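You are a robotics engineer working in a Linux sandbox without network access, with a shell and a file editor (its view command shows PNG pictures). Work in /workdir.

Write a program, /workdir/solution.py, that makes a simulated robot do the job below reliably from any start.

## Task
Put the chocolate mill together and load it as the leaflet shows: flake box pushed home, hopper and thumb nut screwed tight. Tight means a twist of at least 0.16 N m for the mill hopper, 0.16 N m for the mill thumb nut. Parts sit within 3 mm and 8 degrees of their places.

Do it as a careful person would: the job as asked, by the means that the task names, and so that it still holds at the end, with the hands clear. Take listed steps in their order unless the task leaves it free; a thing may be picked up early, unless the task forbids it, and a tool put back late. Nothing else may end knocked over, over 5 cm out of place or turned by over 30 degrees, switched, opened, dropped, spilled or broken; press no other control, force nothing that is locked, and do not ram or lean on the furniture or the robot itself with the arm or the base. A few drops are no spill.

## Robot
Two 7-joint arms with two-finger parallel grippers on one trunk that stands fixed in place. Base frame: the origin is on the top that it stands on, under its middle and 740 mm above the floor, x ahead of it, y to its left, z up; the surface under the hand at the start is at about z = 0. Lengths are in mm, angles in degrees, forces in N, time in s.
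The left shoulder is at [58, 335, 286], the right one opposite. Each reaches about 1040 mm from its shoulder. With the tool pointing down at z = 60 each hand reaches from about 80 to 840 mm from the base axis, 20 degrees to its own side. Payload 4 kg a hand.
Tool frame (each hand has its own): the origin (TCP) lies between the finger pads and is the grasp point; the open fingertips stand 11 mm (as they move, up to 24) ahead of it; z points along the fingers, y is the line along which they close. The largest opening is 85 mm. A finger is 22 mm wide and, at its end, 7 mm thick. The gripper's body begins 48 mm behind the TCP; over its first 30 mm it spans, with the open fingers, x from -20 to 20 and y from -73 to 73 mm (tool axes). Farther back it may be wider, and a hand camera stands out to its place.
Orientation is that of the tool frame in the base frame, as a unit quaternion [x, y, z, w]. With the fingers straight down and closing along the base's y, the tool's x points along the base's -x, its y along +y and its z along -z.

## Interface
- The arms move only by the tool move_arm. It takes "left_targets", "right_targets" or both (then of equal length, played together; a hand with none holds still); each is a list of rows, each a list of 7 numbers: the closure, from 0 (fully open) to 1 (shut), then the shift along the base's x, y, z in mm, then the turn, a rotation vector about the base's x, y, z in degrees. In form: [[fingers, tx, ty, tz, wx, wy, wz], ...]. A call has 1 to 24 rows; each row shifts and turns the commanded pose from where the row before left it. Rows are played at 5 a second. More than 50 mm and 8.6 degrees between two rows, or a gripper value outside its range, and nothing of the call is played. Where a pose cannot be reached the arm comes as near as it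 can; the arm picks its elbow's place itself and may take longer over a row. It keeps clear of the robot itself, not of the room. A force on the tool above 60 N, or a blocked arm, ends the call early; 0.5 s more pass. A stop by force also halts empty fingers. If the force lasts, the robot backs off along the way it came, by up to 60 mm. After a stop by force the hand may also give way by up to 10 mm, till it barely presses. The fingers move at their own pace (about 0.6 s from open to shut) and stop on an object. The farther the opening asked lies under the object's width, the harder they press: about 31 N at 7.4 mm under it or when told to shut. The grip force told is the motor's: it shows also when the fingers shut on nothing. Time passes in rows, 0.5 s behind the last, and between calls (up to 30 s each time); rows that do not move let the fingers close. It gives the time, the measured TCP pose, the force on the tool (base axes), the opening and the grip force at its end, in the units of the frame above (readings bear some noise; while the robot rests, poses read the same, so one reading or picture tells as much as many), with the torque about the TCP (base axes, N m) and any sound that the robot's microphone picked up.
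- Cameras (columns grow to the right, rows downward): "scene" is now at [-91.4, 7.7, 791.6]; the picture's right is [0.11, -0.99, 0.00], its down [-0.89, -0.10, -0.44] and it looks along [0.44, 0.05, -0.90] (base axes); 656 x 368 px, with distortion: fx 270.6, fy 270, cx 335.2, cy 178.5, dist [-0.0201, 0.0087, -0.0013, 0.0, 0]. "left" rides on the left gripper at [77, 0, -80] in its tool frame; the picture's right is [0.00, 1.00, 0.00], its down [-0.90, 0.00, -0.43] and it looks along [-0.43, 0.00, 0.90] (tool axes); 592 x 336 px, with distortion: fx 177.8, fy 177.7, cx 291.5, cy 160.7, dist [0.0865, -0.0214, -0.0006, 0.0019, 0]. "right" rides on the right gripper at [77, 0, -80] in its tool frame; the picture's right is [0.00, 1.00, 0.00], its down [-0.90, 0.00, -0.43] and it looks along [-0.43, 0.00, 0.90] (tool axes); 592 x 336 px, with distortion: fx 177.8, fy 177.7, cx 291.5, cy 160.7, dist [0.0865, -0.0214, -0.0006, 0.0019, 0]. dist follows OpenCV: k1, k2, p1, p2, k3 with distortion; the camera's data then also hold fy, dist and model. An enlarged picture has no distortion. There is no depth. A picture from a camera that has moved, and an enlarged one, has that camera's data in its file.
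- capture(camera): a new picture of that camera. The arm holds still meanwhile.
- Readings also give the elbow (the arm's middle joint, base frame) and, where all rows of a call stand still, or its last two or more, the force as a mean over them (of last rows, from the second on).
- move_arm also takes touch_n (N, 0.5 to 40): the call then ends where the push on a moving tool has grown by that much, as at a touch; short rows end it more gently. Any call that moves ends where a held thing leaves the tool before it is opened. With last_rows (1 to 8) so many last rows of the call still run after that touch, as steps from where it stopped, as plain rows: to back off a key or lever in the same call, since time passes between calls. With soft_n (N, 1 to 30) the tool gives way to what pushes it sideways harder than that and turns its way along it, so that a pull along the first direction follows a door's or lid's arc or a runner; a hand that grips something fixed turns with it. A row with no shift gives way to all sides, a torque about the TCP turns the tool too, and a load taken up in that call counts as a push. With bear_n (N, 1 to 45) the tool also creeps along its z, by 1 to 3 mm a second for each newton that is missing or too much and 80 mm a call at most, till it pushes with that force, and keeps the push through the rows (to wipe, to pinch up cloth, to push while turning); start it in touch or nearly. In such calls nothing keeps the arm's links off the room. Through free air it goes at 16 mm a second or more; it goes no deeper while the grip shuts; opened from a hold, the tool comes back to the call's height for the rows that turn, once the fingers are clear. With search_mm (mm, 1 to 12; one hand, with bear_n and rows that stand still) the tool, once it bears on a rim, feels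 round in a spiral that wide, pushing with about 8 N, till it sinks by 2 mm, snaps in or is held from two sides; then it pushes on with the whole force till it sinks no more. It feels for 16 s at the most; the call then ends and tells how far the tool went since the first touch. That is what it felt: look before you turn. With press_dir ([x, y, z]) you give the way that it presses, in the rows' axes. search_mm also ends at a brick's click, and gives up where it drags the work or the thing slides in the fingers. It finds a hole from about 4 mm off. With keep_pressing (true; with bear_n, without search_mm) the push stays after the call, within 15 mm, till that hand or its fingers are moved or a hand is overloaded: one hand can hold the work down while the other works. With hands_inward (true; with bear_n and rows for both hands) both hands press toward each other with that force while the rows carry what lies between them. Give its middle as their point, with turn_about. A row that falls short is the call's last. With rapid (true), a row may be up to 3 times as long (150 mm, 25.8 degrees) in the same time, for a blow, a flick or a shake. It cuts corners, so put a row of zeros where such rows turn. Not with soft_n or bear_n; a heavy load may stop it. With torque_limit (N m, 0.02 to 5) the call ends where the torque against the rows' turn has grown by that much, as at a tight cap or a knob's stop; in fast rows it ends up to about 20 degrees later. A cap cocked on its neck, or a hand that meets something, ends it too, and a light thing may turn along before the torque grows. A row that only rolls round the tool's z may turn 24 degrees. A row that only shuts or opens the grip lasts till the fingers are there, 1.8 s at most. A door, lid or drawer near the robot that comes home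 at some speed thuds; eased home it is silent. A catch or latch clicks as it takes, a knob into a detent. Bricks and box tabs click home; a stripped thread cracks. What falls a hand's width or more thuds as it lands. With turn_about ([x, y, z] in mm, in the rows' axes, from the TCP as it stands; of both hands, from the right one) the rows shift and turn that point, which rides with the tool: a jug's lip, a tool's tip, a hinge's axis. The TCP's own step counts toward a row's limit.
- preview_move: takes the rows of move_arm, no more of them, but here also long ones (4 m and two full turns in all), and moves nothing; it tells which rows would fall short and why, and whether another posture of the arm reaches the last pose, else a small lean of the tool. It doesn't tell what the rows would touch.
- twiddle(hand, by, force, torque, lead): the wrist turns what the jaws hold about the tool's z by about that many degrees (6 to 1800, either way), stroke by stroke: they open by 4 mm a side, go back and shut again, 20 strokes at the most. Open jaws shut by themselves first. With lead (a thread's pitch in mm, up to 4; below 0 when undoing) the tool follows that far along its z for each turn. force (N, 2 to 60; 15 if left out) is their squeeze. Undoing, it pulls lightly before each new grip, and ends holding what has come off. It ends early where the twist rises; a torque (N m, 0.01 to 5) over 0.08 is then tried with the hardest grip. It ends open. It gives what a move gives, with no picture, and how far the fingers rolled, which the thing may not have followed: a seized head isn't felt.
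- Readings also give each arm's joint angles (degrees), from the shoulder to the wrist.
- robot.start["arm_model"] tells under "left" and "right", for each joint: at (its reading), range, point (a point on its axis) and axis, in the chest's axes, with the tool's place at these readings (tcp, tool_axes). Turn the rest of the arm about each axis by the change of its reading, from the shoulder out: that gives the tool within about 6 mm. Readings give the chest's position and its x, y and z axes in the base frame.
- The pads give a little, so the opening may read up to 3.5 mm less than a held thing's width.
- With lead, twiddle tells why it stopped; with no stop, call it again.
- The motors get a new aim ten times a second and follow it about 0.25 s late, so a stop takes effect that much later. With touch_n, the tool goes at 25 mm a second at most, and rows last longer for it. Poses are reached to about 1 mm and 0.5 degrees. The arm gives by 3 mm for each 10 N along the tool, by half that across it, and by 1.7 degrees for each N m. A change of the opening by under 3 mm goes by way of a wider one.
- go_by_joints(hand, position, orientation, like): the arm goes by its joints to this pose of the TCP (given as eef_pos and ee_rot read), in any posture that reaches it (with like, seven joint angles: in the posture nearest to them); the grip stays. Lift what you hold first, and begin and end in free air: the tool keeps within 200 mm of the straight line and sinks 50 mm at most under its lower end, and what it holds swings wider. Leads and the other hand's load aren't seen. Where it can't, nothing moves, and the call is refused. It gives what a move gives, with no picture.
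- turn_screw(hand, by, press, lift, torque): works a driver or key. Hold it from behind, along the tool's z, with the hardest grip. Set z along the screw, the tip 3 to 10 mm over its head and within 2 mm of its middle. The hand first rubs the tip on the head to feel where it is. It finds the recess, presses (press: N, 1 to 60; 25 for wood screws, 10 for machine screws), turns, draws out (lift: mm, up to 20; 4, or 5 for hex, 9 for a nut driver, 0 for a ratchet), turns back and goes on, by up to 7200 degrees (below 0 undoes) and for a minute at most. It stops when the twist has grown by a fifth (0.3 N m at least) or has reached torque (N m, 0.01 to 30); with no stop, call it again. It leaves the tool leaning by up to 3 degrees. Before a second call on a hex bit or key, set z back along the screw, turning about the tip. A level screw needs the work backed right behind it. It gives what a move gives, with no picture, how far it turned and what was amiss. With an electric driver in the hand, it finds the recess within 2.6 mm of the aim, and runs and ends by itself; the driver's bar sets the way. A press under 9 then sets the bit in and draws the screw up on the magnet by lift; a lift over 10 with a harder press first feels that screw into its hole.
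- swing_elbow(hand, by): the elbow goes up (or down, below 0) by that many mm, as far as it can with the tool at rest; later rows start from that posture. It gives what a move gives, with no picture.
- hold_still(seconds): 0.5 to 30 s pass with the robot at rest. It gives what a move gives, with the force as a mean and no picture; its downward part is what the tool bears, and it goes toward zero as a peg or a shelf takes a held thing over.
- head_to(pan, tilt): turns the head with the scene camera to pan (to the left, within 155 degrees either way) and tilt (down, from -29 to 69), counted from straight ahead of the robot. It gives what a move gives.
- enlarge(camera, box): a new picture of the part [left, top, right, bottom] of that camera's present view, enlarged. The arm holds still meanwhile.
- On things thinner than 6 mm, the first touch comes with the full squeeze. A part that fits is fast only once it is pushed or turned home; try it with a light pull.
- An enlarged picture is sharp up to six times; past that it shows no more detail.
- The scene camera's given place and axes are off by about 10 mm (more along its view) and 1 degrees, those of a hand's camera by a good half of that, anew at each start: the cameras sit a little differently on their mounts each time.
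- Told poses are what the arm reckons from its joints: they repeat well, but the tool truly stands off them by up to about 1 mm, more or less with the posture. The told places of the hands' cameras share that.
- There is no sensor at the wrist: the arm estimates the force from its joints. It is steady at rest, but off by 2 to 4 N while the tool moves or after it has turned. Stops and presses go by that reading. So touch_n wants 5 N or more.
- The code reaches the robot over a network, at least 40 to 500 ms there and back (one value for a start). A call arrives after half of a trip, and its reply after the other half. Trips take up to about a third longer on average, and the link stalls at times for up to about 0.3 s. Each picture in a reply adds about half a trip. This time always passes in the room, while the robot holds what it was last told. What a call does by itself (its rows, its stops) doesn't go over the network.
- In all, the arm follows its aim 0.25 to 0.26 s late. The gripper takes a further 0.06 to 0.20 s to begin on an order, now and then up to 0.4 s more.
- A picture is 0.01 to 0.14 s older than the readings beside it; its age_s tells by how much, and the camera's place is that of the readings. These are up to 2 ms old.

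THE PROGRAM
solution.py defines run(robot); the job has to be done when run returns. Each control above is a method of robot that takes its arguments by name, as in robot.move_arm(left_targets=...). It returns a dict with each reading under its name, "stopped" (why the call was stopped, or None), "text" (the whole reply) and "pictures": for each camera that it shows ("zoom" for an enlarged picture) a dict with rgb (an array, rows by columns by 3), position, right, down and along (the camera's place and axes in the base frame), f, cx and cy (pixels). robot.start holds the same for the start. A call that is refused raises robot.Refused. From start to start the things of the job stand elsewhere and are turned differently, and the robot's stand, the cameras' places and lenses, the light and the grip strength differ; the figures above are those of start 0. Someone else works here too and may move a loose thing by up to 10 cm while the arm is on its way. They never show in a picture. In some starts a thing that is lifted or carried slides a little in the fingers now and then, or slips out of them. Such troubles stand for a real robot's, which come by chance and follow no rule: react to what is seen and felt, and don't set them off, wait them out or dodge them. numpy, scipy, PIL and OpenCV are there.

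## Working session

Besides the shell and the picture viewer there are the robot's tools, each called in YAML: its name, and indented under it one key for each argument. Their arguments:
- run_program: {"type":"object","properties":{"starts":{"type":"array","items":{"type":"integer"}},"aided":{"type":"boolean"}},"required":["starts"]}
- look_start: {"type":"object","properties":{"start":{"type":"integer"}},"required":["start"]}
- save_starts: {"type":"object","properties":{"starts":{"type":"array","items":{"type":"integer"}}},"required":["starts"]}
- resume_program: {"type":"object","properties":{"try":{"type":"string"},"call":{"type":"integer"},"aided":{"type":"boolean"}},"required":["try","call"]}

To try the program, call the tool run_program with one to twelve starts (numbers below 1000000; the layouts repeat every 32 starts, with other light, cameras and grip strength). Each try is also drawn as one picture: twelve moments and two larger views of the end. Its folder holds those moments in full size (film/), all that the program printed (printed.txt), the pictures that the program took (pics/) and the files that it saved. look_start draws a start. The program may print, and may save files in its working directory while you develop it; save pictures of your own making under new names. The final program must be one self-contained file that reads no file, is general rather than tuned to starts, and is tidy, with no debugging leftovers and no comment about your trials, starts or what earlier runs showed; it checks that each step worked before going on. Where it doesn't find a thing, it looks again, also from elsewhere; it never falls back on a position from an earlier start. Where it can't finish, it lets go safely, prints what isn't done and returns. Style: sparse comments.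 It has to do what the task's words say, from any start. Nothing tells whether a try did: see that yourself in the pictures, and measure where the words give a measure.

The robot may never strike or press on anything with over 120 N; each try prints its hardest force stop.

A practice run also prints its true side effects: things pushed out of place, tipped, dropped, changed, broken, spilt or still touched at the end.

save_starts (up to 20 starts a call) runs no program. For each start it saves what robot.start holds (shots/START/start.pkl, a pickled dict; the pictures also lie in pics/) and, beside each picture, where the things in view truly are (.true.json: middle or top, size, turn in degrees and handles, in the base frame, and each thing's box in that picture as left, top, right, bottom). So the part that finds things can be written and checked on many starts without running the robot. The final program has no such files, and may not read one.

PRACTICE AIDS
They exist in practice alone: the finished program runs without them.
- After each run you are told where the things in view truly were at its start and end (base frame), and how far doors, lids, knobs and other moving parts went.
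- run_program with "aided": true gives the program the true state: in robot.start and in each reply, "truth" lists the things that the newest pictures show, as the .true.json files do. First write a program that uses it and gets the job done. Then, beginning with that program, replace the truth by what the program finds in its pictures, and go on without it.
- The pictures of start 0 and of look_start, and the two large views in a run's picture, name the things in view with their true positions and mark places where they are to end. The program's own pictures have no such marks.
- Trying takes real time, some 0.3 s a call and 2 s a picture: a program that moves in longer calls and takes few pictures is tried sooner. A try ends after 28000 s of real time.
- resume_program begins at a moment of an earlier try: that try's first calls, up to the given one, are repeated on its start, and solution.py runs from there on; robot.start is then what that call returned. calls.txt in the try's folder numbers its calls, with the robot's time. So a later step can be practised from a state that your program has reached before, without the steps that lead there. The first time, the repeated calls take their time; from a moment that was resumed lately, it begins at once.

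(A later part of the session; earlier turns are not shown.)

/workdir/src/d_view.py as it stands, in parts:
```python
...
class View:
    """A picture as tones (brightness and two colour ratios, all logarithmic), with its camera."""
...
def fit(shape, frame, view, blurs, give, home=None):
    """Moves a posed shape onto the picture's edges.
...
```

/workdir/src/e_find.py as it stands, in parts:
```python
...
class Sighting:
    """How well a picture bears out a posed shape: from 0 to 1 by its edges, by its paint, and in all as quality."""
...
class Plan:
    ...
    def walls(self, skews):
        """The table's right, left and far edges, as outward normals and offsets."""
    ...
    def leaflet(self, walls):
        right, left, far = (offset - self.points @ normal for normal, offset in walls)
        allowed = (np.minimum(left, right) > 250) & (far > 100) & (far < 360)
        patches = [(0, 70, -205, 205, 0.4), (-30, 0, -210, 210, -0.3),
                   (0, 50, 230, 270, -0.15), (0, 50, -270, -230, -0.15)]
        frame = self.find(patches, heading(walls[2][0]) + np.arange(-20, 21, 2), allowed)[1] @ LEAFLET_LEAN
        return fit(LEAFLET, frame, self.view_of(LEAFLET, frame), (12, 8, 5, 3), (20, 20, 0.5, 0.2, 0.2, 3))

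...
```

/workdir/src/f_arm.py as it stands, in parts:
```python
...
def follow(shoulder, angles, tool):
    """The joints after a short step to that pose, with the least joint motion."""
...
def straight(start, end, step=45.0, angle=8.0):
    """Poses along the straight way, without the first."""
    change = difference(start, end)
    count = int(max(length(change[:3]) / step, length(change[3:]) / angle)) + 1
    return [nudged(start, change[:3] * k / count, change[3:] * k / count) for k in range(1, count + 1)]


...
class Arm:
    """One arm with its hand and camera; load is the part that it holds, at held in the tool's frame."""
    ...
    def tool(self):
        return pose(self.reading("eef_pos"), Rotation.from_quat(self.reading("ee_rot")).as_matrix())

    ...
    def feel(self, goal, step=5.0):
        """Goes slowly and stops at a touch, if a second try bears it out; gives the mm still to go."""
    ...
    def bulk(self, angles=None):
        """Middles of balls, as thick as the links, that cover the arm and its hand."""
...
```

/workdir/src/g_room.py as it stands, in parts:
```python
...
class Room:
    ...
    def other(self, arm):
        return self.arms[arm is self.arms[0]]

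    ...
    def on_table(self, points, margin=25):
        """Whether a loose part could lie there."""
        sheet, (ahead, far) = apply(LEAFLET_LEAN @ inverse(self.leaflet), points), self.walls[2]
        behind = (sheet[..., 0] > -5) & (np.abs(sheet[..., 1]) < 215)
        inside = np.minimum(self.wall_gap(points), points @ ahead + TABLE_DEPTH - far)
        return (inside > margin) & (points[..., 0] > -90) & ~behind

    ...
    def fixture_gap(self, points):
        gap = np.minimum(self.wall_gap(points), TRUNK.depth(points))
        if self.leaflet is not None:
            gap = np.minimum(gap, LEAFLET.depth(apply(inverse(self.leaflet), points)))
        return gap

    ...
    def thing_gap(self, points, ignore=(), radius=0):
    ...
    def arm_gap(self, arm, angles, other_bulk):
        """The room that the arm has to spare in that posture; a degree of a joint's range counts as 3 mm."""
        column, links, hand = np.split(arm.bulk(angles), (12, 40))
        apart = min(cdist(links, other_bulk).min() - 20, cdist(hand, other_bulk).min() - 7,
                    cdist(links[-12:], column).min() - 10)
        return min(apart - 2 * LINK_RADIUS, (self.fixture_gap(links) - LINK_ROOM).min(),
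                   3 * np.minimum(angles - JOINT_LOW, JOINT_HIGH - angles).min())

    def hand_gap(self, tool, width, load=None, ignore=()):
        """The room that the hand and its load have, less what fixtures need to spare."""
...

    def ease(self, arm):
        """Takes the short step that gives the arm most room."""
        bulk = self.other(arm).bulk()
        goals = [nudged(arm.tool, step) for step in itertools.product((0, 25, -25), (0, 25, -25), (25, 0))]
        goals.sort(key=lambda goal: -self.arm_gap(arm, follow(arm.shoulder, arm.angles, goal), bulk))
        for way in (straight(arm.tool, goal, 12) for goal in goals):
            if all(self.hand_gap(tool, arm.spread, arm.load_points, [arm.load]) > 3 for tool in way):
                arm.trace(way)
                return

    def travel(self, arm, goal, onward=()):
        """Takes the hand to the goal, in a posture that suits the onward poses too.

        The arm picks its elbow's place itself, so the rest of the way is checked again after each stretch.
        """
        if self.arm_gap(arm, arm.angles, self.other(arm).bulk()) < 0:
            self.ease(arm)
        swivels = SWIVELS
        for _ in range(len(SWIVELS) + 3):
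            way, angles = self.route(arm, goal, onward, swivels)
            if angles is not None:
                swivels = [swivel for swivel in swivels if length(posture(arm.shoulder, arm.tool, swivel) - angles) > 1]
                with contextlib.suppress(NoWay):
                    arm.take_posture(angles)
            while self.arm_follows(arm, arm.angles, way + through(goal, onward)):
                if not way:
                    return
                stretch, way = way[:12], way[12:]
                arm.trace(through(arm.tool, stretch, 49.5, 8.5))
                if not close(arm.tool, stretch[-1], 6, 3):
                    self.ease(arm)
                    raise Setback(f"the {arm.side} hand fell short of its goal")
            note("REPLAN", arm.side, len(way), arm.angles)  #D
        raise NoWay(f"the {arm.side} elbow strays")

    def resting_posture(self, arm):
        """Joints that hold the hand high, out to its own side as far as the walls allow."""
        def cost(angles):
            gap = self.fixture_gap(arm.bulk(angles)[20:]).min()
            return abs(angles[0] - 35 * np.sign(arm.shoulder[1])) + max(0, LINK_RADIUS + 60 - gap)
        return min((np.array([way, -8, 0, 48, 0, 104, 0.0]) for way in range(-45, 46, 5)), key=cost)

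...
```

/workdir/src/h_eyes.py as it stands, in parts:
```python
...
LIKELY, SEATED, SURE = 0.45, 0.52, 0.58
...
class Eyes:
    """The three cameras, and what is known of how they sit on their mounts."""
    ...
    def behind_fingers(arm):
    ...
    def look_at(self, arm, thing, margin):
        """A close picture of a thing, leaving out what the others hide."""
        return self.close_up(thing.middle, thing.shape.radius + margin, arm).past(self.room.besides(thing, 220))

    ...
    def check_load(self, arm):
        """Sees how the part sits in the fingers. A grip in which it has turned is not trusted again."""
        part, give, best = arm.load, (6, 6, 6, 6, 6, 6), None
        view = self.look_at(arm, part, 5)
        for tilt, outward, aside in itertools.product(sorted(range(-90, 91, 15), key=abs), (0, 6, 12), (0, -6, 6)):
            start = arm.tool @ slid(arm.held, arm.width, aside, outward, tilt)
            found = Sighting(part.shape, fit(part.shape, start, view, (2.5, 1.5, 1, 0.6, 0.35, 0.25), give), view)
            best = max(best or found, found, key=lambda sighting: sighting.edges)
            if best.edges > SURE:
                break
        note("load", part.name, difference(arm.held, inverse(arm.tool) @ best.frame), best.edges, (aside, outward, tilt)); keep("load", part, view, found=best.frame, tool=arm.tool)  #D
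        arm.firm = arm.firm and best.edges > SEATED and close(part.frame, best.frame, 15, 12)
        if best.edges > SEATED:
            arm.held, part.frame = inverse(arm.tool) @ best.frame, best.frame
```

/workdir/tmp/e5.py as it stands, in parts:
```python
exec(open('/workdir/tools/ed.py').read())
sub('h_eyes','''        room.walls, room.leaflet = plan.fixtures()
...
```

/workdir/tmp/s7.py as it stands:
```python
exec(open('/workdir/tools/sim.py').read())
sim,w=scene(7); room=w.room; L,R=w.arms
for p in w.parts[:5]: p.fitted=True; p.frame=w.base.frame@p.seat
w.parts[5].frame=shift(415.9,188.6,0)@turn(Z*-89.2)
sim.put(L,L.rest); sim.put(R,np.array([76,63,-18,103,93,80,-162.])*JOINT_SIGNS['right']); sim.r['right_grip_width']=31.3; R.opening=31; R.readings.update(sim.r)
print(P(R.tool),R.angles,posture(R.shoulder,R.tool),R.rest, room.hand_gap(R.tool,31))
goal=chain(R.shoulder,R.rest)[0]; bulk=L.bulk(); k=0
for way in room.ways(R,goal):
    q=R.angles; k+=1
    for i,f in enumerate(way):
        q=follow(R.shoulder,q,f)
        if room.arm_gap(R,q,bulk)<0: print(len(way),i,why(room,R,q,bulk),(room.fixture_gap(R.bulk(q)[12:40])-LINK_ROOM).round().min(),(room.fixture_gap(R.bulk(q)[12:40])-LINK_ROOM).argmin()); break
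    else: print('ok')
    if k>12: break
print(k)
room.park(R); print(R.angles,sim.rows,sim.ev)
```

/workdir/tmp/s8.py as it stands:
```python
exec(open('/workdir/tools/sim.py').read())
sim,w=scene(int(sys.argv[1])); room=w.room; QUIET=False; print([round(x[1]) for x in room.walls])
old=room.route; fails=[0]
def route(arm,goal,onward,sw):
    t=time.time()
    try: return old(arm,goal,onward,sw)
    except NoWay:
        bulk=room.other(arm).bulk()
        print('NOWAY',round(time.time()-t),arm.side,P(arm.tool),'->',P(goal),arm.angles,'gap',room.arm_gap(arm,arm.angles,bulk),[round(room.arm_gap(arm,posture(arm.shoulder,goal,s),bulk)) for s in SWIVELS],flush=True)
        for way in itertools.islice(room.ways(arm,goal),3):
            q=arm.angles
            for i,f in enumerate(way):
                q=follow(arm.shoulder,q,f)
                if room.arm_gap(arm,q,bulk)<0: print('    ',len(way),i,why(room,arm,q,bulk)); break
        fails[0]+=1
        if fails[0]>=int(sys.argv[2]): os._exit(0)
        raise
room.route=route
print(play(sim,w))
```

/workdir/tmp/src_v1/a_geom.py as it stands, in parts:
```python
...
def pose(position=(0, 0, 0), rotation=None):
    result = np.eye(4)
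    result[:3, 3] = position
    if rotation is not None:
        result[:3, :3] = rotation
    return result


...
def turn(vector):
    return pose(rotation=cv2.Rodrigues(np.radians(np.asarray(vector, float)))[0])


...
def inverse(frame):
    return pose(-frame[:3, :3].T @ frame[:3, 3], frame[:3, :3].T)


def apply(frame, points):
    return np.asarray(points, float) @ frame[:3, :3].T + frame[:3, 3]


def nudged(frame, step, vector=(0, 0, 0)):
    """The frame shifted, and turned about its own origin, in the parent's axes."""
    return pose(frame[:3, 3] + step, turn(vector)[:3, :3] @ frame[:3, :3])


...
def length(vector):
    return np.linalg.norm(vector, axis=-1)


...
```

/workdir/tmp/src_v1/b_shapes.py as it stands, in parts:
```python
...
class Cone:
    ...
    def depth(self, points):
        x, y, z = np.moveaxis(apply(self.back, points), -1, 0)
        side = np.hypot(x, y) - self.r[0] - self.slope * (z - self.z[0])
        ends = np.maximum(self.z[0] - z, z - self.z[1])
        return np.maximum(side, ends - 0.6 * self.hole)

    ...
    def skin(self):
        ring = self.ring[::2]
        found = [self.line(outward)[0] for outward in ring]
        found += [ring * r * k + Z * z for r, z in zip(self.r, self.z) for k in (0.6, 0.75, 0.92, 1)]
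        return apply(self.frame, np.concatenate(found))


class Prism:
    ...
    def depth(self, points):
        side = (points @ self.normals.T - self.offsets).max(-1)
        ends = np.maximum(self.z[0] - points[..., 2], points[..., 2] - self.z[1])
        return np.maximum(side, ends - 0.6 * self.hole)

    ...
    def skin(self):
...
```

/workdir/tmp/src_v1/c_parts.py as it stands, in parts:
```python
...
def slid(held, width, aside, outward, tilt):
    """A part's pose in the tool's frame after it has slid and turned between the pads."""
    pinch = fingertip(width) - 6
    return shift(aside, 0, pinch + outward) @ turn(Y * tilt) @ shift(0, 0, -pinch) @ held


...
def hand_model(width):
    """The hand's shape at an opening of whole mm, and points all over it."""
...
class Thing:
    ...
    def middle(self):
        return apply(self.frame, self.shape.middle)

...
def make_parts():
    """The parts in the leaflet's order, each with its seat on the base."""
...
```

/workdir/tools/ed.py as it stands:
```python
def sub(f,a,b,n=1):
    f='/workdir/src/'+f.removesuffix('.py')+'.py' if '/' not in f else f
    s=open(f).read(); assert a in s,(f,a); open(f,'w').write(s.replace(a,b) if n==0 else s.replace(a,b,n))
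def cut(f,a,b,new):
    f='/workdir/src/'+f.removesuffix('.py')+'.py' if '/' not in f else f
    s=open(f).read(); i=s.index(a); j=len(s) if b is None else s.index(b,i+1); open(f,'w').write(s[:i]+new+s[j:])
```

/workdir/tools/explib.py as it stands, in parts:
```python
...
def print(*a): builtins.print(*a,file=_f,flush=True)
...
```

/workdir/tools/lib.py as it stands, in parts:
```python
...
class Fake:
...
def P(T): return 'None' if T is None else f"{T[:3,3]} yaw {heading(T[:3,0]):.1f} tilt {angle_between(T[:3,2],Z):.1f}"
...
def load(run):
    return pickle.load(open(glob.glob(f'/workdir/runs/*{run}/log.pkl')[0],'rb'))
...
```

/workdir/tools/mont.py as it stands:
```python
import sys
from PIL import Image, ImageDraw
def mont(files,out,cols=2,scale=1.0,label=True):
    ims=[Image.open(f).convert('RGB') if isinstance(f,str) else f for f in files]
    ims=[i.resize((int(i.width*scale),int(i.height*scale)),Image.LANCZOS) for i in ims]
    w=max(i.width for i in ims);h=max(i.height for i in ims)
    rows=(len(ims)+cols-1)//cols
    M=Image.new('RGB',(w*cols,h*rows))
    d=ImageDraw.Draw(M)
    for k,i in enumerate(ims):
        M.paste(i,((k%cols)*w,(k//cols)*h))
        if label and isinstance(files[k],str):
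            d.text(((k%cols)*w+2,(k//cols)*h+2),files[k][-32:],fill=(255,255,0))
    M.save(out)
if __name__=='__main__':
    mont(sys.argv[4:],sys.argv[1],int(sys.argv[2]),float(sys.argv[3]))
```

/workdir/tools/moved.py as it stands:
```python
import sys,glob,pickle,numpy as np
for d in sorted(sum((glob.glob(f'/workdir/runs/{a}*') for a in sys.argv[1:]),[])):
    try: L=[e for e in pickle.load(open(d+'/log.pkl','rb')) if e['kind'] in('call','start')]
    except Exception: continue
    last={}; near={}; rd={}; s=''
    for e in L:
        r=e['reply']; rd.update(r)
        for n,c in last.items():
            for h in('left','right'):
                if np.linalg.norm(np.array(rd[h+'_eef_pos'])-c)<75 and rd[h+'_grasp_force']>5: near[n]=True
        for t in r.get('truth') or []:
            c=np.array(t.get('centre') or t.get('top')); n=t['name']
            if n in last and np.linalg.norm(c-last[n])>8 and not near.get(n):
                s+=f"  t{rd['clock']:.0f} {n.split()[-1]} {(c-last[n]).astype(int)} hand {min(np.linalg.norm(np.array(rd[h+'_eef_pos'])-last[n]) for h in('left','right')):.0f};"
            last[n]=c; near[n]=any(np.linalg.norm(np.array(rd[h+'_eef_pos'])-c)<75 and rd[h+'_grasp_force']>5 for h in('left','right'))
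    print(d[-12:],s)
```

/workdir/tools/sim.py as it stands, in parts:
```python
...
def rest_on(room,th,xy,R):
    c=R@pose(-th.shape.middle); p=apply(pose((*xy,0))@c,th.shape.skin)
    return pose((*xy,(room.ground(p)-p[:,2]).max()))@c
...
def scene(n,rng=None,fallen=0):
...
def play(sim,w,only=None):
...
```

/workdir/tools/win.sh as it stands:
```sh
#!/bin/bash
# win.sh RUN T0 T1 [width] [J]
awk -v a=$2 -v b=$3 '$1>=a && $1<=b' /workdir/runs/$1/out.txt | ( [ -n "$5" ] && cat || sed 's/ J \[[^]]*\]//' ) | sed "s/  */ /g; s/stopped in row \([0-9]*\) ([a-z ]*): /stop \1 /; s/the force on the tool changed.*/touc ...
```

```bash
cd /workdir && cat > tmp/q5.py <<'E'
exec(open('/workdir/tools/lib.py').read())
D=pickle.load(open('/workdir/tmp/loads.pkl','rb')); T={t.name:t for t in make_parts()}; R=collections.defaultdict(list)
for e in D:
    if not e['truth']: continue
    arm=Arm(Fake(e['st']),e['side'],e['rd']); v=View(e['picture'],e['cam'],e['wood'],Eyes.behind_fingers(arm)); th=T[e['name']]
    err=lambda F:length(apply(F,th.shape.middle)-e['truth']['centre'])
    S=[Sighting(th.shape,fit(th.shape,e['frame'],v,b,(6,)*6),v) for b in ((2.5,1.5,1,.6,.35,.25),(.6,.6,.35,.25))]
    pen=hand_model(round(arm.width))[0].depth(apply(inverse(arm.tool)@e['found'],th.shape.skin[::5])).min()
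    row=(err(e['frame']),err(S[0].frame),err(S[1].frame),err(max(S,key=lambda s:s.edges).frame),S[0].edges,S[1].edges,S[0].share,pen)
    R[e['name']].append(row)
    if length(S[0].frame[:3,3]-S[1].frame[:3,3])>1.5 or pen<-3 or (e['name']=='flake box' and arm.width<30): print(e['run'],e['call'],e['name'],round(arm.width),np.array(row))
for k,v in R.items(): print(k,np.median(v,0))
E
python3 tmp/q5.py
```

```text
019_start14 152 hopper 59 [4.39 0.96 6.05 0.96 0.73 0.35 0.96 1.03]
019_start42 129 hopper 57 [ 5.58  0.82  5.01  0.82  0.7   0.26  0.85 -0.85]
019_start46 263 crank 12 [1.36 1.4  2.16 1.4  0.8  0.7  0.5  0.02]
019_start64 59 flake box 57 [2.28 1.27 1.26 1.27 0.61 0.59 0.93 0.08]
020_start34 59 flake box 57 [4.31 1.08 4.19 1.08 0.56 0.44 0.93 0.18]
020_start66 59 flake box 57 [1.48 1.31 1.23 1.31 0.66 0.62 0.93 0.47]
020_start71 75 flake box 18 [ 0.62  0.42  0.41  0.42  0.63  0.59  0.97 -0.03]
020_start71 90 flake box 18 [ 5.63  1.49  4.92  1.49  0.64  0.49  0.95 -0.09]
020_start71 92 flake box 18 [1.05 1.63 1.08 1.08 0.61 0.62 0.95 0.18]
020_start73 240 crank 22 [4.5  2.74 3.47 2.74 0.52 0.5  0.7  0.05]
022_start50 78 flake box 18 [1.72 1.14 1.14 1.14 0.74 0.74 0.24 0.3 ]
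022_start51 60 flake box 57 [16.88 19.46 14.1  19.46  0.5   0.39  0.76 -0.17]
022_start97 321 crank 12 [ 1.36  3.88  3.69  3.69  0.76  0.78  0.4  -0.08]
024_start25 71 flake box 57 [3.92 1.67 4.1  1.67 0.68 0.46 0.92 0.35]
024_start27 64 flake box 18 [0.37 0.24 0.24 0.24 0.78 0.78 0.17 1.14]
034_start1067 67 flake box 57 [0.64 1.98 0.26 0.26 0.55 0.59 0.77 0.35]
034_start2007 70 flake box 57 [6.1  3.43 7.37 3.43 0.49 0.4  0.94 0.18]
034_start27 73 flake box 18 [0.74 0.14 0.14 0.14 0.78 0.78 0.18 1.34]
034_start7 351 crank 12 [ 0.68  1.35  1.44  1.35  0.74  0.68  0.42 -0.03]
035_start2009 62 flake box 18 [0.61 0.95 0.95 0.95 0.8  0.8  0.18 0.32]
035_start2009 182 chocolate wheel 43 [ 6.14  0.98  5.71  0.98  0.76  0.54  0.88 -0.55]
035_start2014 112 flake box 57 [3.82 0.79 7.55 0.79 0.66 0.43 0.94 0.52]
035_start2023 77 flake box 18 [ 0.44  1.    0.88  1.    0.56  0.56  0.98 -0.78]
035_start2023 87 flake box 18 [2.92 0.85 3.4  0.85 0.46 0.39 0.98 0.17]
035_start2023 89 flake box 18 [  1.41   1.36   1.35   1.36   0.57   0.57   0.95 -13.7 ]
035_start2023 91 flake box 18 [ 63.36  64.69  63.    63.     0.44   0.65   0.23 -13.7 ]
035_start2023 95 flake box 18 [ 59.59  59.32  59.39  59.39   0.53   0.63   0.14 -13.9 ]
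035_start30 157 flake box 57 [2.98 1.33 3.15 1.33 0.63 0.45 0.91 0.09]
035_start30 179 flake box 57 [ 1.68  1.74  1.47  1.74  0.66  0.57  0.94 -0.49]
crank [ 0.93  1.13  1.13  1.13  0.74  0.74  0.77 -0.02]
flake box [1.   0.99 1.   0.98 0.63 0.63 0.93 0.18]
grating disc [ 0.91  1.04  1.04  1.04  0.74  0.74  0.73 -0.1 ]
hopper [ 1.06  0.85  0.87  0.85  0.76  0.76  0.95 -0.37]
chocolate wheel [ 1.1   1.    1.    0.99  0.76  0.75  0.84 -0.6 ]
press plate [1.07 0.89 0.9  0.89 0.8  0.79 0.67 0.08]
thumb nut [ 1.1   0.94  0.94  0.94  0.85  0.85  0.72 -0.5 ]
```

```bash
cd /workdir && cat > tmp/e6.py <<'E'
exec(open('/workdir/tools/ed.py').read())
cut('h_eyes','        part, give, best = arm.load','            if best.edges > SURE:\n                break','''        part, hand, best = arm.load, hand_model(round(arm.width))[0], None
        view, shape = self.look_at(arm, part, 5), part.shape
        for tilt, outward, aside in itertools.product(sorted(range(-90, 91, 15), key=abs), (0, 6, 12), (0, -6, 6)):
            held = slid(arm.held, arm.width, aside, outward, tilt)
            if best and hand.depth(apply(held, shape.skin[::5])).min() < -5:
                continue
            found = Sighting(shape, fit(shape, arm.tool @ held, view, (2.5, 1.5, 1, 0.6, 0.35, 0.25), [6] * 6), view)
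            if not best or found.edges > best.edges + 0.05:
                best = found
''')
sub('g_room','''        goals = [nudged(arm.tool, step) for step in itertools.product((0, 25, -25), (0, 25, -25), (25, 0))]
''','''        steps = [*filter(any, itertools.product((0, 25, -25), (0, 25, -25), (25, 0))), -40 * arm.tool[:3, 2]]
        goals = [nudged(arm.tool, step) for step in steps]
''')
E
python3 tmp/e6.py; for r in 035_start30 035_start2014; do grep "SETBACK\|GRIP" runs/$r/out.txt | cut -c1-130; done; grep "SETBACK\|GRIP\|LINE\| base " runs/035_start2002/out.txt | head -12 | cut -c1-130
```

```text
 154.4 GRIP flake box right 57 -0.70 [153.89  98.12  33.54] yaw 40.0 tilt 179.3
 211.0 GRIP flake box right 57 -1.10 [153.96 189.41  34.34] yaw -119.8 tilt 178.5
 224.5 SETBACK flake box it slipped out of the fingers
 254.5 GRIP flake box right 57 -1.10 [150.59 190.09  34.  ] yaw -125.1 tilt 179.2
 274.9 SETBACK flake box the right hand can't place it as it holds it
 294.5 GRIP flake box right 57 -0.26 [166.71 208.88  40.66] yaw 56.8 tilt 165.4
 298.2 GRIP flake box right 57 -0.26 [165.19 210.22  36.22] yaw 59.3 tilt 170.1
 347.5 GRIP grating disc left 17.80 -0.60 [408.17 367.99  32.73] yaw -0.0 tilt 179.5
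 379.0 GRIP hopper left 59 -0.80 [408.91 180.74  60.42] yaw -30.0 tilt 179.9
 491.6 GRIP chocolate wheel right 45.20 -0.60 [263.63   0.23  38.97] yaw 60.0 tilt 179.6
 519.7 GRIP press plate right 14.40 -0.55 [ 300.56 -353.07   73.01] yaw -17.8 tilt 179.7
 530.0 SETBACK press plate it slipped out of the fingers
 541.1 GRIP press plate right 14.40 -0.55 [ 331.58 -266.27   73.02] yaw 74.3 tilt 179.8
 573.9 SETBACK press plate it caught on its way down
 597.4 GRIP crank right 22 -0.80 [ 596.03 -369.74   46.24] yaw -7.4 tilt 179.0
 637.6 GRIP crank left 26 -0.45 [340.23 147.75  34.79] yaw -89.8 tilt 179.5
 679.5 GRIP thumb nut right 30 -0.60 [ 386.57 -522.99   29.1 ] yaw -30.0 tilt 177.9
 107.2 GRIP flake box left 57 2.30 [129.09  78.25  30.33] yaw -139.8 tilt 136.4
 116.3 SETBACK flake box the left arm finds no clear way
 138.3 GRIP flake box right 57 -0.70 [154.23  97.58  33.9 ] yaw 40.4 tilt 179.2
 179.8 GRIP flake box right 57 -1.10 [153.23 189.54  33.78] yaw -119.6 tilt 179.5
 193.8 SETBACK flake box it slipped out of the fingers
 227.3 GRIP flake box right 57 -1.10 [149.59 187.11  33.94] yaw -119.9 tilt 179.3
 290.7 GRIP grating disc left 17.80 -0.60 [408.53 367.18  32.57] yaw -0.0 tilt 179.9
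 323.9 GRIP hopper left 59 -0.80 [409.14 180.18  60.21] yaw -30.0 tilt 179.6
 446.0 GRIP chocolate wheel right 45.20 -0.60 [263.53  -0.7   39.2 ] yaw 60.0 tilt 180.0
 476.1 GRIP press plate right 14.40 -0.55 [ 300.39 -353.21   73.04] yaw -13.6 tilt 179.7
 506.5 GRIP crank right 22 -0.80 [ 595.49 -368.27   54.35] yaw 8.0 tilt 176.3
 512.2 GRIP crank right 22 -0.80 [ 596.73 -368.67   46.12] yaw -7.2 tilt 180.0
 550.5 GRIP crank left 26 -0.45 [339.01 146.71  34.96] yaw -90.3 tilt 179.5
 593.9 GRIP thumb nut right 30 -0.60 [ 386.9  -524.99   29.27] yaw -30.1 tilt 176.7
 606.6 SETBACK thumb nut it slipped out of the fingers
 622.9 GRIP thumb nut right 30 1.15 [ 584.11 -260.34   35.19] yaw -56.2 tilt 147.9
 665.4 GRIP thumb nut left 30 -0.60 [378.14  79.88  37.03] yaw -45.0 tilt 179.5
 676.7 SETBACK thumb nut it slipped out of the fingers
 683.1 GRIP thumb nut left 30 -0.60 [291.53  24.02  28.81] yaw -120.0 tilt 179.7
  17.7 leads base [(0.74, [120.0, -183.0]), (0.74, [207.0, -191.0]), (0.32, [-2.0, -39.0]), (0.08, [1.0, 48.0])]
  17.7 pin base [ 187.29 -179.16    9.51] yaw -90.0 tilt 0.9 0.76
  99.5 base [ 231.88 -178.98   -0.06] yaw -89.1 tilt 0.1 [-5.26 -0.37 -0.06  0.11 -0.01  0.13] 0.39
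  99.5 leads base [(0.75, [108.0, -141.0]), (0.75, [110.0, -215.0]), (0.66, [255.0, -130.0]), (0.6, [256.0, -228.0])]
  99.5 pin base [ 206.5  -178.75    0.11] yaw -89.3 tilt 0.2 0.76
 114.0 GRIP flake box left 57 0.30 [220.03 208.63  40.49] yaw -50.5 tilt 164.7
 140.5 GRIP flake box left 57 -1.10 [310.2  113.32  41.89] yaw -30.2 tilt 179.7
 159.5 base [ 207.97 -178.59   -0.72] yaw -89.0 tilt 0.0 [ 1.47  0.16 -0.83 -0.19 -0.19  0.24] 0.77
 159.5 LINE UP flake box [ 1.47  0.16 -0.83 -0.19 -0.19  0.24] held [-24.48   0.08  32.95] 0.82
 170.8 SETBACK flake box no hand can get there to push
 184.8 base [ 206.9  -179.09   -0.35] yaw -89.0 tilt 0.2 [-1.07 -0.5   0.37  0.04  0.18  0.07] 0.80
 193.2 GRIP grating disc left 17.80 -0.60 [ 362.21 -114.27   32.65] yaw -60.0 tilt 179.7
```

```bash
cd /workdir && bash tools/win.sh 035_start2002 80 100 | grep "#"; echo; bash tools/win.sh 035_start30 541 597; echo; bash tools/win.sh 034_start27 700 872 | grep -v "# [0-9]* [lr] 2 " | cut -c1-170 | head -40
```

```text
 88.3 # 56 r 12 [362.6, -176.4, 354.7] F [0.9, 2.2, 1.5] Mz 0.06 w 0.00 25.00 
 90.8 # 57 r 9 [133.2, -173.9, 121.2] F [-0.1, 2.4, 0.9] Mz 0.30 w 0.00 25.60 
 93.2 # 58 r 9 T [133.3, -174.0, 76.8] F [-0.4, -1.0, -0.6] Mz -0.09 w 0.00 25.30 
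 94.8 # 59 r 8 {'touch_n': 30} [143.8, -173.9, 76.2] F [-2.4, 0.2, -0.8] Mz 0.06 w 0.00 25.50 ['stop 5 touch
 95.7 # 60 r 1 [135.4, -173.8, 76.4] F [-0.2, 0.2, -0.3] Mz 0.04 w 0.00 25.60 
 97.9 # 61 r 4 [135.9, -172.8, 120.7] F [-1.1, 1.8, 0.9] Mz 0.02 w 0.00 25.60 
 99.5 # 62 r 4 [237.5, -179.3, 218.5] F [-0.1, 0.4, 0.5] Mz 0.03 w 85.30 0.00 

 541.1 # 298 r 6 [331.3, -268.2, 183.9] F [0.3, -0.5, 0.5] Mz 0.11 w 84.80 0.00 
 541.1 pin plate [ 331.79 -266.2 7.92] yaw 74.3 tilt 0.2 0.84
 541.1 GRIP plate right 14.40 -0.55 [ 331.58 -266.27 73.02] yaw 74.3 tilt 179.8
 545.3 # 301 r 11 [332.2, -266.5, 123.0] F [1.5, 0.9, 1.4] Mz 0.26 w 54.70 0.00 
 545.3 measure plate [ 332. -266.88 7.8 ] yaw 75.8 tilt 0.0 [ 0.2 -0.69 -0.12 -0.07 0.19 1.48] 0.84 0.84
 546.8 # 303 r 3 [331.3, -266.8, 110.7] F [1.1, 0.6, 0.7] Mz 0.24 w 28.20 0.10 
 549.0 # 304 r 8 T [332.0, -266.4, 73.2] F [-0.7, -1.7, 2.0] Mz -0.19 w 28.20 0.00 
 550.1 # 305 r 1 [332.0, -266.6, 73.4] F [0.3, -0.9, 1.5] Mz -0.24 w 15.40 24.90 
 551.5 # 306 r 4 [331.6, -266.8, 119.4] F [0.3, -2.5, 0.2] Mz -0.35 w 15.40 25.30 
 554.7 # 307 r 12 [317.2, -135.6, 242.0] F [-0.2, -3.4, -0.4] Mz -0.37 w 15.40 24.90 
 555.5 # 308 r 1 [311.1, -121.5, 243.2] F [0.2, -4.5, 0.0] Mz -0.36 w 15.40 24.80 
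 555.5 load plate [ 0.13 0.17 -0.1 -0.36 0.22 0.04] 0.84 (0, 0, 0)
 555.5 base [ 310.94 -121.44 -0.32] yaw 92.6 tilt 0.1 [-0.06 0.05 -0.2 0.03 0.15 -0.03] 0.90
 555.5 LINE UP plate [-0.06 0.05 -0.2 0.03 0.15 -0.03] held [-0.59 0.39 65.5 ] 0.52
 557.1 # 311 r 2 [311.3, -121.5, 226.8] F [0.6, -3.1, 2.3] Mz -0.18 w 15.40 25.00 
 562.9 # 312 r 24 T [311.4, -121.4, 161.2] F [0.0, 1.2, -0.7] Mz 0.02 w 14.70 25.30 ['stop 24 touch
 564.0 # 313 r 3 T [311.4, -121.4, 161.1] F [-1.0, 0.2, 0.1] Mz -0.25 w 14.70 25.30 ['stop 3 touch
 564.0 LOWERED plate [0.26 0.1 5.51]
 570.5 # 314 r 2 {'bear_n': 8, 'search_mm': 3, 'press_dir': [0, 0, -1]} [310.1, -121.5, 160.9] F [1.0, 2.4, -0.3] Mz -0.10 w 14.70 24.30 ['the right t
 573.9 # 315 r 14 T [310.9, -121.1, 226.9] F [-1.3, -0.4, -2.5] Mz -0.26 w 14.70 25.00 
 573.9 SETBACK plate it caught on its way down
 574.8 # 316 r 1 [311.8, -121.9, 243.4] F [-0.8, -1.2, -1.5] Mz -0.13 w 14.70 24.30 
 574.8 load plate [ 0.35 0.22 5.06 -0.22 0.23 -1.09] 0.81 (0, 0, 0)
 575.9 # 318 r 1 [311.5, -122.0, 247.3] F [-1.8, -2.3, -4.8] Mz -0.19 w 14.70 24.70 
 575.9 load plate [-0.04 0.03 0.09 -0.01 0.07 -0.14] 0.83 (0, 0, 0)
 575.9 base [ 311.12 -121.54 -0.22] yaw 92.6 tilt 0.1 [ 0.18 -0.1 0.1 0.04 0. -0. ] 0.89
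 575.9 LINE UP plate [ 0.18 -0.1 0.1 0.04 0. -0. ] held [-0.28 0.63 70.66] 0.73
 577.6 # 321 r 2 [311.9, -121.6, 231.8] F [-0.3, -2.1, 2.0] Mz -0.09 w 14.70 24.40 
 582.7 # 322 r 24 T [311.5, -121.5, 173.6] F [-1.5, -0.1, -1.2] Mz 0.13 w 14.70 24.30 ['stop 23 touch
 583.8 # 323 r 5 T [311.6, -121.6, 173.5] F [0.3, 0.7, 0.6] Mz 0.15 w 14.70 24.90 ['stop 3 touch
 583.8 LOWERED plate [-0.1 -0.21 12.66]
 586.7 # 324 r 2 {'bear_n': 8, 'search_mm': 3, 'press_dir': [0, 0, -1]} [311.2, -120.9, 160.7] F [2.9, -0.4, 1.0] Mz 0.00 w 14.70 25.10 ['the right to
 587.5 # 325 r 1 T [311.1, -120.9, 160.7] F [-1.3, -0.3, 5.0] Mz -0.04 w 14.70 24.90 
 587.5 LOWERED plate [ 0.75 0.24 -0.14]
 589.4 # 326 r 1 [311.0, -120.9, 160.7] F [-1.3, 0.5, -0.4] Mz 0.01 w 23.00 0.10 
 590.9 # 327 r 4 [311.8, -121.8, 208.7] F [-3.0, 1.6, -3.4] Mz -0.17 w 23.00 0.10 
 592.2 # 328 r 1 [310.3, -121.4, 217.4] F [-2.8, -0.6, -2.3] Mz -0.02 w 85.10 0.10 
 592.2 base [ 311.16 -121.56 -0.21] yaw 92.7 tilt 0.1 [ 0.04 -0.02 0.01 -0.01 -0.13 0.07] 0.82
 592.2 SEAT plate [ 0.27 0. 0.16 -0.23 0.16 -1.27] 0.71

 713.7 # 336 twid l 0 {'by': 900, 'force': 25, 'torque': 0.22, 'lead': 1.25} [415.6, 240.3, 182.3] F [-1.3, -1.1, 1.8] Mz 0.36 w 42.10 0.00 ['fingers 
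 775.0 # 337 twid l 0 {'by': 900, 'force': 25, 'torque': 0.22, 'lead': 1.25} [416.6, 240.5, 185.7] F [-1.4, -1.5, 3.9] Mz -0.12 w 0.00 31.30 ['fingers
 776.3 # 338 l 1 [416.6, 240.5, 185.6] F [-1.5, -1.4, 1.7] Mz -0.26 w 36.80 0.20 
 778.5 # 339 l 7 [416.2, 240.5, 185.7] F [-2.5, -0.4, 3.9] Mz -0.16 w 36.80 0.00 
 780.0 # 340 l 4 [419.3, 241.1, 235.7] F [-0.8, -1.7, 3.8] Mz -0.17 w 36.80 0.10 
 781.5 # 341 l 1 [414.4, 239.8, 217.8] F [-2.5, 0.8, 1.0] Mz 0.02 w 85.10 0.10 
 781.5 base [414.33 239.47 0.09] yaw -98.9 tilt 0.2 [ 0.38 -1.01 0.31 -0.04 0.04 0. ] 0.82
 781.5 SEAT thumb nut [-0.17 -0.54 2.39 0.02 0.03 -0. ] 0.85
 781.5 pin thumb nut [413.94 239.88 145.48] yaw 0.0 tilt 0.9 0.85
 784.2 # 344 l 1 [414.5, 240.0, 223.9] F [-0.6, 0.6, 2.8] Mz 0.00 w 85.10 0.10 
 786.1 # 345 l 3 [414.2, 240.2, 213.0] F [-0.1, -2.8, 2.3] Mz -0.22 w 43.20 0.00 
 788.4 # 346 l 8 T [414.9, 238.4, 174.3] F [0.3, 0.7, 0.2] Mz 0.34 w 43.20 0.00 
 789.4 # 347 l 1 [414.1, 240.0, 174.5] F [-0.4, 0.7, 1.0] Mz 0.29 w 43.20 0.10 
 791.0 # 348 l 1 [414.1, 239.8, 174.6] F [0.1, 1.0, 0.3] Mz 0.14 w 28.80 38.90 
 849.4 # 349 twid l 0 {'by': 900, 'force': 25, 'torque': 0.22, 'lead': 1.25} [414.2, 239.9, 172.8] F [-1.7, 0.8, -2.4] Mz 0.23 w 43.90 0.10 ['fingers 
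 850.5 # 350 l 1 [414.2, 239.9, 172.8] F [-2.0, 0.7, -2.6] Mz 0.25 w 38.00 0.10 
 853.4 # 351 l 11 [414.3, 239.7, 172.4] F [-2.1, 1.9, -0.2] Mz 0.20 w 38.00 0.00 
 854.5 # 352 l 1 [414.2, 239.8, 172.5] F [0.0, 3.2, 0.6] Mz 0.29 w 28.80 38.60 
 863.8 # 360 l 1 [414.2, 239.7, 172.5] F [-1.6, 2.2, 1.3] Mz 0.18 w 37.50 0.20 
 863.8 TWIST [0.11 0.27 0.34 0.27 0.25 0.22 0.38 0.77]
 865.3 # 361 l 4 [414.7, 239.8, 223.3] F [-1.7, 3.3, 0.3] Mz 0.06 w 38.00 0.00 
 866.8 # 362 l 1 [414.9, 239.2, 217.2] F [-0.6, 1.3, -0.3] Mz 0.04 w 85.10 0.10 
 866.8 base [413.88 240.17 -0.04] yaw -99.0 tilt 0.2 [-0.45 0.69 -0.13 0.06 0.03 -0.12] 0.81
 866.8 SEAT thumb nut [ 0.02 -0.2 0.53 -0.03 0.08 -0.01] 0.87
 871.1 # 365 l 12 [388.1, 502.0, 632.3] F [-0.6, 1.5, -0.2] Mz 0.02 w 85.10 0.10 
```

```bash
cd /workdir && cat > tmp/e7.py <<'E'
exec(open('/workdir/tools/ed.py').read())
cut('g_room','    def ease(self, arm):','    def travel(self','''    def ease(self, arm):
        """Takes the short step that keeps the hand clear and gives the arm most room."""
        def room_with(step):
            way = straight(arm.tool, nudged(arm.tool, step), 15)
            return (min(3, *(self.hand_gap(tool, arm.spread, arm.load_points, [arm.load]) for tool in way)),
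                    self.arm_gap(arm, follow(arm.shoulder, arm.angles, way[-1]), self.other(arm).bulk()))

        steps = [*filter(any, itertools.product((0, 25, -25), (0, 25, -25), (25, 0))), -40 * arm.tool[:3, 2]]
        arm.feel(nudged(arm.tool, max(steps, key=room_with)))

''')
E
python3 tmp/e7.py; python3 tmp/s7.py | tail -1; cat tmp/s4.py; echo; cat tmp/s6.py
```

```text
[ 49.99 -15.27 -37.56  48.03 -37.26 111.17  22.13] 30 []
exec(open('/workdir/tools/sim.py').read())
fallen=float(sys.argv[1])
for k in map(int,sys.argv[2:]):
    t=time.time(); sim,w=scene(k%16,np.random.default_rng(k),fallen); print(k,play(sim,w),sim.rows,round(time.time()-t),flush=True)

exec(open('/workdir/tools/sim.py').read())
sim,w=restore(sys.argv[1]); sim.ev=[]
print([(t.name,P(t.frame)) for t in w.room.things])
print([p.name for p in w.obstacles()])
t=time.time(); print(play(sim,w),time.time()-t)
```

```bash
cd /workdir && cat > tmp/s9.py <<'E'
exec(open('/workdir/tools/sim.py').read())
import signal
o={};[o.update(pickle.load(open(f'/workdir/tmp/w3_{k}.pkl','rb'))) for k in (0,1)]
med={l:np.median([v for n in o if n%32==l for v in o[n]],0) for l in range(32)}
class Late(BaseException): pass
def alarm(*a): raise Late
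signal.signal(signal.SIGALRM,alarm)
def build(k):
    rng=np.random.default_rng(k); l=k%32; sim,w=scene(1024+l); room=w.room
    a,lf,_=turn(Z*(med[l][0]+rng.normal(0,.4)))[:3,:3].T
    room.walls=[(n,m+rng.normal(0,7)) for n,m in zip((-lf,lf,a),med[l][1:4])]
    room.walls[1]=lf,max(room.walls[1][1],room.arms[0].shoulder@lf+110)
    room.leaflet[:2,3]=med[l][4:6]
    for arm in w.arms: arm.rest=room.resting_posture(arm)
    for p in rng.choice(w.parts,3,replace=False):
        for _ in range(200):
            xy=p.middle[:2]+apply(turn(Z*rng.uniform(0,360)),X*rng.uniform(40,100))[:2]
            F=rest_on(room,p,xy,pose(rotation=p.frame[:3,:3])); pts=apply(F,p.shape.skin[::5])
            if room.on_table(pts,10).all() and room.thing_gap(pts,[p])>15 and room.fixture_gap(pts).min()>30 and min(length(pts[:,:2]-a.shoulder[:2]).min() for a in w.arms)>80:
                p.frame=F; break
    return sim,w
if __name__=='__main__':
  for k in map(int,sys.argv[1:]):
    t=time.time(); sim,w=build(k); signal.alarm(120)
    try: print(k,k%32,[x for x in play(sim,w) if not x.endswith('0: stage')],sim.rows,round(time.time()-t),flush=True)
    except Late: p=next(p for p in w.parts if not p.fitted); print(k,k%32,'LATE',p.name,P(p.frame),sim.ev[:6],flush=True)
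E
export OMP_NUM_THREADS=1; nohup python3 tmp/s9.py $(seq 0 2 127) > tmp/o1.txt 2>&1 &
export OMP_NUM_THREADS=1; cd /workdir; nohup python3 tmp/s9.py $(seq 1 2 127) > tmp/o2.txt 2>&1 &
cd /workdir; python3 tools/moved.py 2>&1 | tail -30 | cut -c1-200; sleep 500
```

```text
(no output)
```

```bash
cd /workdir; cat tools/moved.py; sleep 560; cat tmp/o1.txt tmp/o2.txt | wc -l
```

```text
import sys,glob,pickle,numpy as np
for d in sorted(sum((glob.glob(f'/workdir/runs/{a}*') for a in sys.argv[1:]),[])):
    try: L=[e for e in pickle.load(open(d+'/log.pkl','rb')) if e['kind'] in('call','start')]
    except Exception: continue
    last={}; near={}; rd={}; s=''
    for e in L:
        r=e['reply']; rd.update(r)
        for n,c in last.items():
            for h in('left','right'):
                if np.linalg.norm(np.array(rd[h+'_eef_pos'])-c)<75 and rd[h+'_grasp_force']>5: near[n]=True
        for t in r.get('truth') or []:
            c=np.array(t.get('centre') or t.get('top')); n=t['name']
            if n in last and np.linalg.norm(c-last[n])>8 and not near.get(n):
                s+=f"  t{rd['clock']:.0f} {n.split()[-1]} {(c-last[n]).astype(int)} hand {min(np.linalg.norm(np.array(rd[h+'_eef_pos'])-last[n]) for h in('left','right')):.0f};"
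            last[n]=c; near[n]=any(np.linalg.norm(np.array(rd[h+'_eef_pos'])-c)<75 and rd[h+'_grasp_force']>5 for h in('left','right'))
    print(d[-12:],s)
128
```

```bash
cd /workdir; sleep 200; cat tmp/o1.txt tmp/o2.txt | wc -l; sort -n tmp/o1.txt tmp/o2.txt | grep -v "\[\] \|\['made room'\]" | cut -c1-260
```

```text
128
4 4 ['disc0: stage, 18s', 'crank0: arm finds no clear way'] 921 27
7 7 ['disc0: arm finds no clear wayx3, stage, 56s'] 1071 77
9 9 ['made room', 'plate0: stage, 24s'] 950 38
16 16 ['disc0: arm finds no clear way'] 832 21
28 28 ['crank0: lace it as it holds itx2, stage, 41s'] 840 49
36 4 ['disc0: stage, 23s'] 833 30
41 9 ['made room', 'plate0: stage, 25s', 'nut0: stage, 25s'] 899 60
48 16 ['disc0: arm finds no clear way'] 779 19
50 18 ['box0: stage,  can get there to push'] 678 12
64 0 ['hopper0: arm finds no clear way, stage, 27s'] 910 37
68 4 ['disc0: stage, 23s'] 862 29
80 16 ['disc0: arm finds no clear way, stage, 48s'] 820 55
98 2 ['plate0: arm finds no clear wayx2, stage, 24s'] 694 28
106 10 LATE flake box [223.54 365.17  59.08] yaw 84.0 tilt 0.0 ['lace it as it holds it', 'lace it as it holds it']
112 16 ['disc0: arm finds no clear way'] 866 22
119 23 LATE flake box [551.25 320.     0.  ] yaw -90.0 tilt 0.0 ['stage']
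121 25 ['box0: stage, 28s'] 747 32
```

```bash
cd /workdir; sed -e "1s|.*|__name__='x'; exec(open('/workdir/tmp/s9.py').read())|" -e 's/=scene(/=build(/' tmp/s8.py > tmp/s10.py; sed -i "s/        fails\[0\]+=1/        print('    hand gaps',[round(room.hand_gap(T,arm.spread,arm.load_points,[arm.load])) for T in (arm.tool,goal)],posture(arm.shoulder,goal),'ways',len(list(room.ways(arm,goal))))\n        fails[0]+=1/" tmp/s10.py; export OMP_NUM_THREADS=1; (timeout 300 python3 -u tmp/s10.py 106 4 > tmp/o1.txt 2>&1 & timeout 300 python3 -u tmp/s10.py 119 4 > tmp/o2.txt 2>&1; wait); cat tmp/o1.txt tmp/o2.txt | cut -c1-290; timeout 200 python3 -u tmp/s10.py 28 2 | tail -12 | cut -c1-290
```

```text
[377, 806, 646]
GRIP flake box right 57 -1.10 [247.41 362.66  33.55] yaw -6.0 tilt 180.0
NOWAY 4 right [247.41 362.66  92.63] yaw -6.0 tilt 180.0 -> [113.5  176.02 128.95] yaw 168.0 tilt 180.0 [ 72.98  73.6   14.53  17.38 -13.93  89.55  83.28] gap 7.147125708490705 [-35, 14, -85, 19, -119, 19, -114]
     36 0 fix 22 other 74 self 547 q [ 74.  75.  14.   6. -14.  99.  82.]
     38 0 fix 21 other 74 self 547 q [ 74.  75.  14.   5. -14. 100.  82.]
     39 0 fix 22 other 74 self 547 q [ 74.  75.  14.   6. -14.  99.  82.]
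    hand gaps [40, 26] [ 83.96  37.03  -0.    88.63  -0.    54.34 -84.04] ways 13
NOWAY 4 right [247.41 362.66  92.63] yaw -6.0 tilt 180.0 -> [113.5  176.02 128.95] yaw 168.0 tilt 180.0 [ 72.98  73.6   14.53  17.38 -13.93  89.55  83.28] gap 7.147125708490705 [-35, 14, -85, 19, -119, 19, -114]
     36 0 fix 22 other 74 self 547 q [ 74.  75.  14.   6. -14.  99.  82.]
     38 0 fix 21 other 74 self 547 q [ 74.  75.  14.   5. -14. 100.  82.]
     39 0 fix 22 other 74 self 547 q [ 74.  75.  14.   6. -14.  99.  82.]
    hand gaps [40, 26] [ 83.96  37.03  -0.    88.63  -0.    54.34 -84.04] ways 13
NOWAY 3 right [247.41 362.66  92.63] yaw -6.0 tilt 180.0 -> [ 391.04 -213.63  117.95] yaw 30.0 tilt 180.0 [ 72.98  73.6   14.53  17.38 -13.93  89.55  83.28] gap 7.147125708490705 [69, 69, 69, 11, 39, -42, 27]
     26 0 fix 22 other 74 self 546 q [ 74.  75.  14.   8. -14.  98.  82.]
     28 0 fix 22 other 74 self 547 q [ 74.  75.  14.   6. -14.  99.  82.]
     31 0 fix 21 other 74 self 547 q [ 74.  75.  14.   5. -14. 100.  82.]
    hand gaps [40, 40] [ 19.37  22.07   0.   120.11  -0.    37.83 -10.63] ways 21
NOWAY 4 right [247.41 362.66  92.63] yaw -6.0 tilt 180.0 -> [ 392.75 -220.    117.95] yaw -0.0 tilt 180.0 [ 72.98  73.6   14.53  17.38 -13.93  89.55  83.28] gap 7.147125708490705 [68, 68, 68, 7, 42, -47, 30]
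     26 0 fix 22 other 74 self 546 q [ 74.  75.  14.   8. -14.  98.  82.]
     28 0 fix 22 other 74 self 547 q [ 74.  75.  14.   6. -14.  99.  82.]
     32 0 fix 21 other 74 self 547 q [ 74.  75.  14.   5. -14. 100.  82.]
    hand gaps [40, 40] [ 18.29  22.02   0.   120.18  -0.    37.79  18.29] ways 21
[640, 552, 701]
GRIP flake box left 57 0.30 [270.61 282.34  40.12] yaw -52.0 tilt 165.0
GRIP flake box left 57 -0.70 [531.25 320.    32.55] yaw 0.0 tilt 180.0
GRIP flake box left 57 -0.70 [531.25 320.    32.55] yaw 0.0 tilt 180.0
LOWERED press plate [-0.  0. -2.]
GRIP crank left 26 -0.45 [420.32 -72.67  26.37] yaw -46.0 tilt 180.0
NOWAY 17 left [420.32 -72.67 126.2 ] yaw -46.0 tilt 180.0 -> [ 240.92 -137.26  258.4 ] yaw 111.0 tilt 180.0 [-46.94  40.82  -2.16  81.63   1.67  57.58  -3.46] gap 76.35558843651002 [-27, -25, 6, -63, 37, -92, 64]
     20 11 fix 20 other 209 self 391 q [-74.  35.  22.  79. -14.  68. -98.]
     22 14 fix 20 other 200 self 390 q [ -75.   33.   23.   78.  -13.   72. -108.]
     23 15 fix 21 other 201 self 392 q [ -74.   32.   21.   76.  -11.   74. -109.]
    hand gaps [40, 40] [ -68.83   28.28   -0.     78.06   -0.     73.66 -179.83] ways 42
NOWAY 19 left [420.32 -72.67 126.2 ] yaw -46.0 tilt 180.0 -> [ 240.92 -137.26  258.4 ] yaw 111.0 tilt 180.0 [-46.94  40.82  -2.16  81.63   1.67  57.58  -3.46] gap 76.35558843651002 [-27, -25, 6, -63, 37, -92, 64]
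     20 11 fix 20 other 209 self 391 q [-74.  35.  22.  79. -14.  68. -98.]
     22 14 fix 20 other 200 self 390 q [ -75.   33.   23.   78.  -13.   72. -108.]
     23 15 fix 21 other 201 self 392 q [ -74.   32.   21.   76.  -11.   74. -109.]
    hand gaps [40, 40] [ -68.83   28.28   -0.     78.06   -0.     73.66 -179.83] ways 42
```

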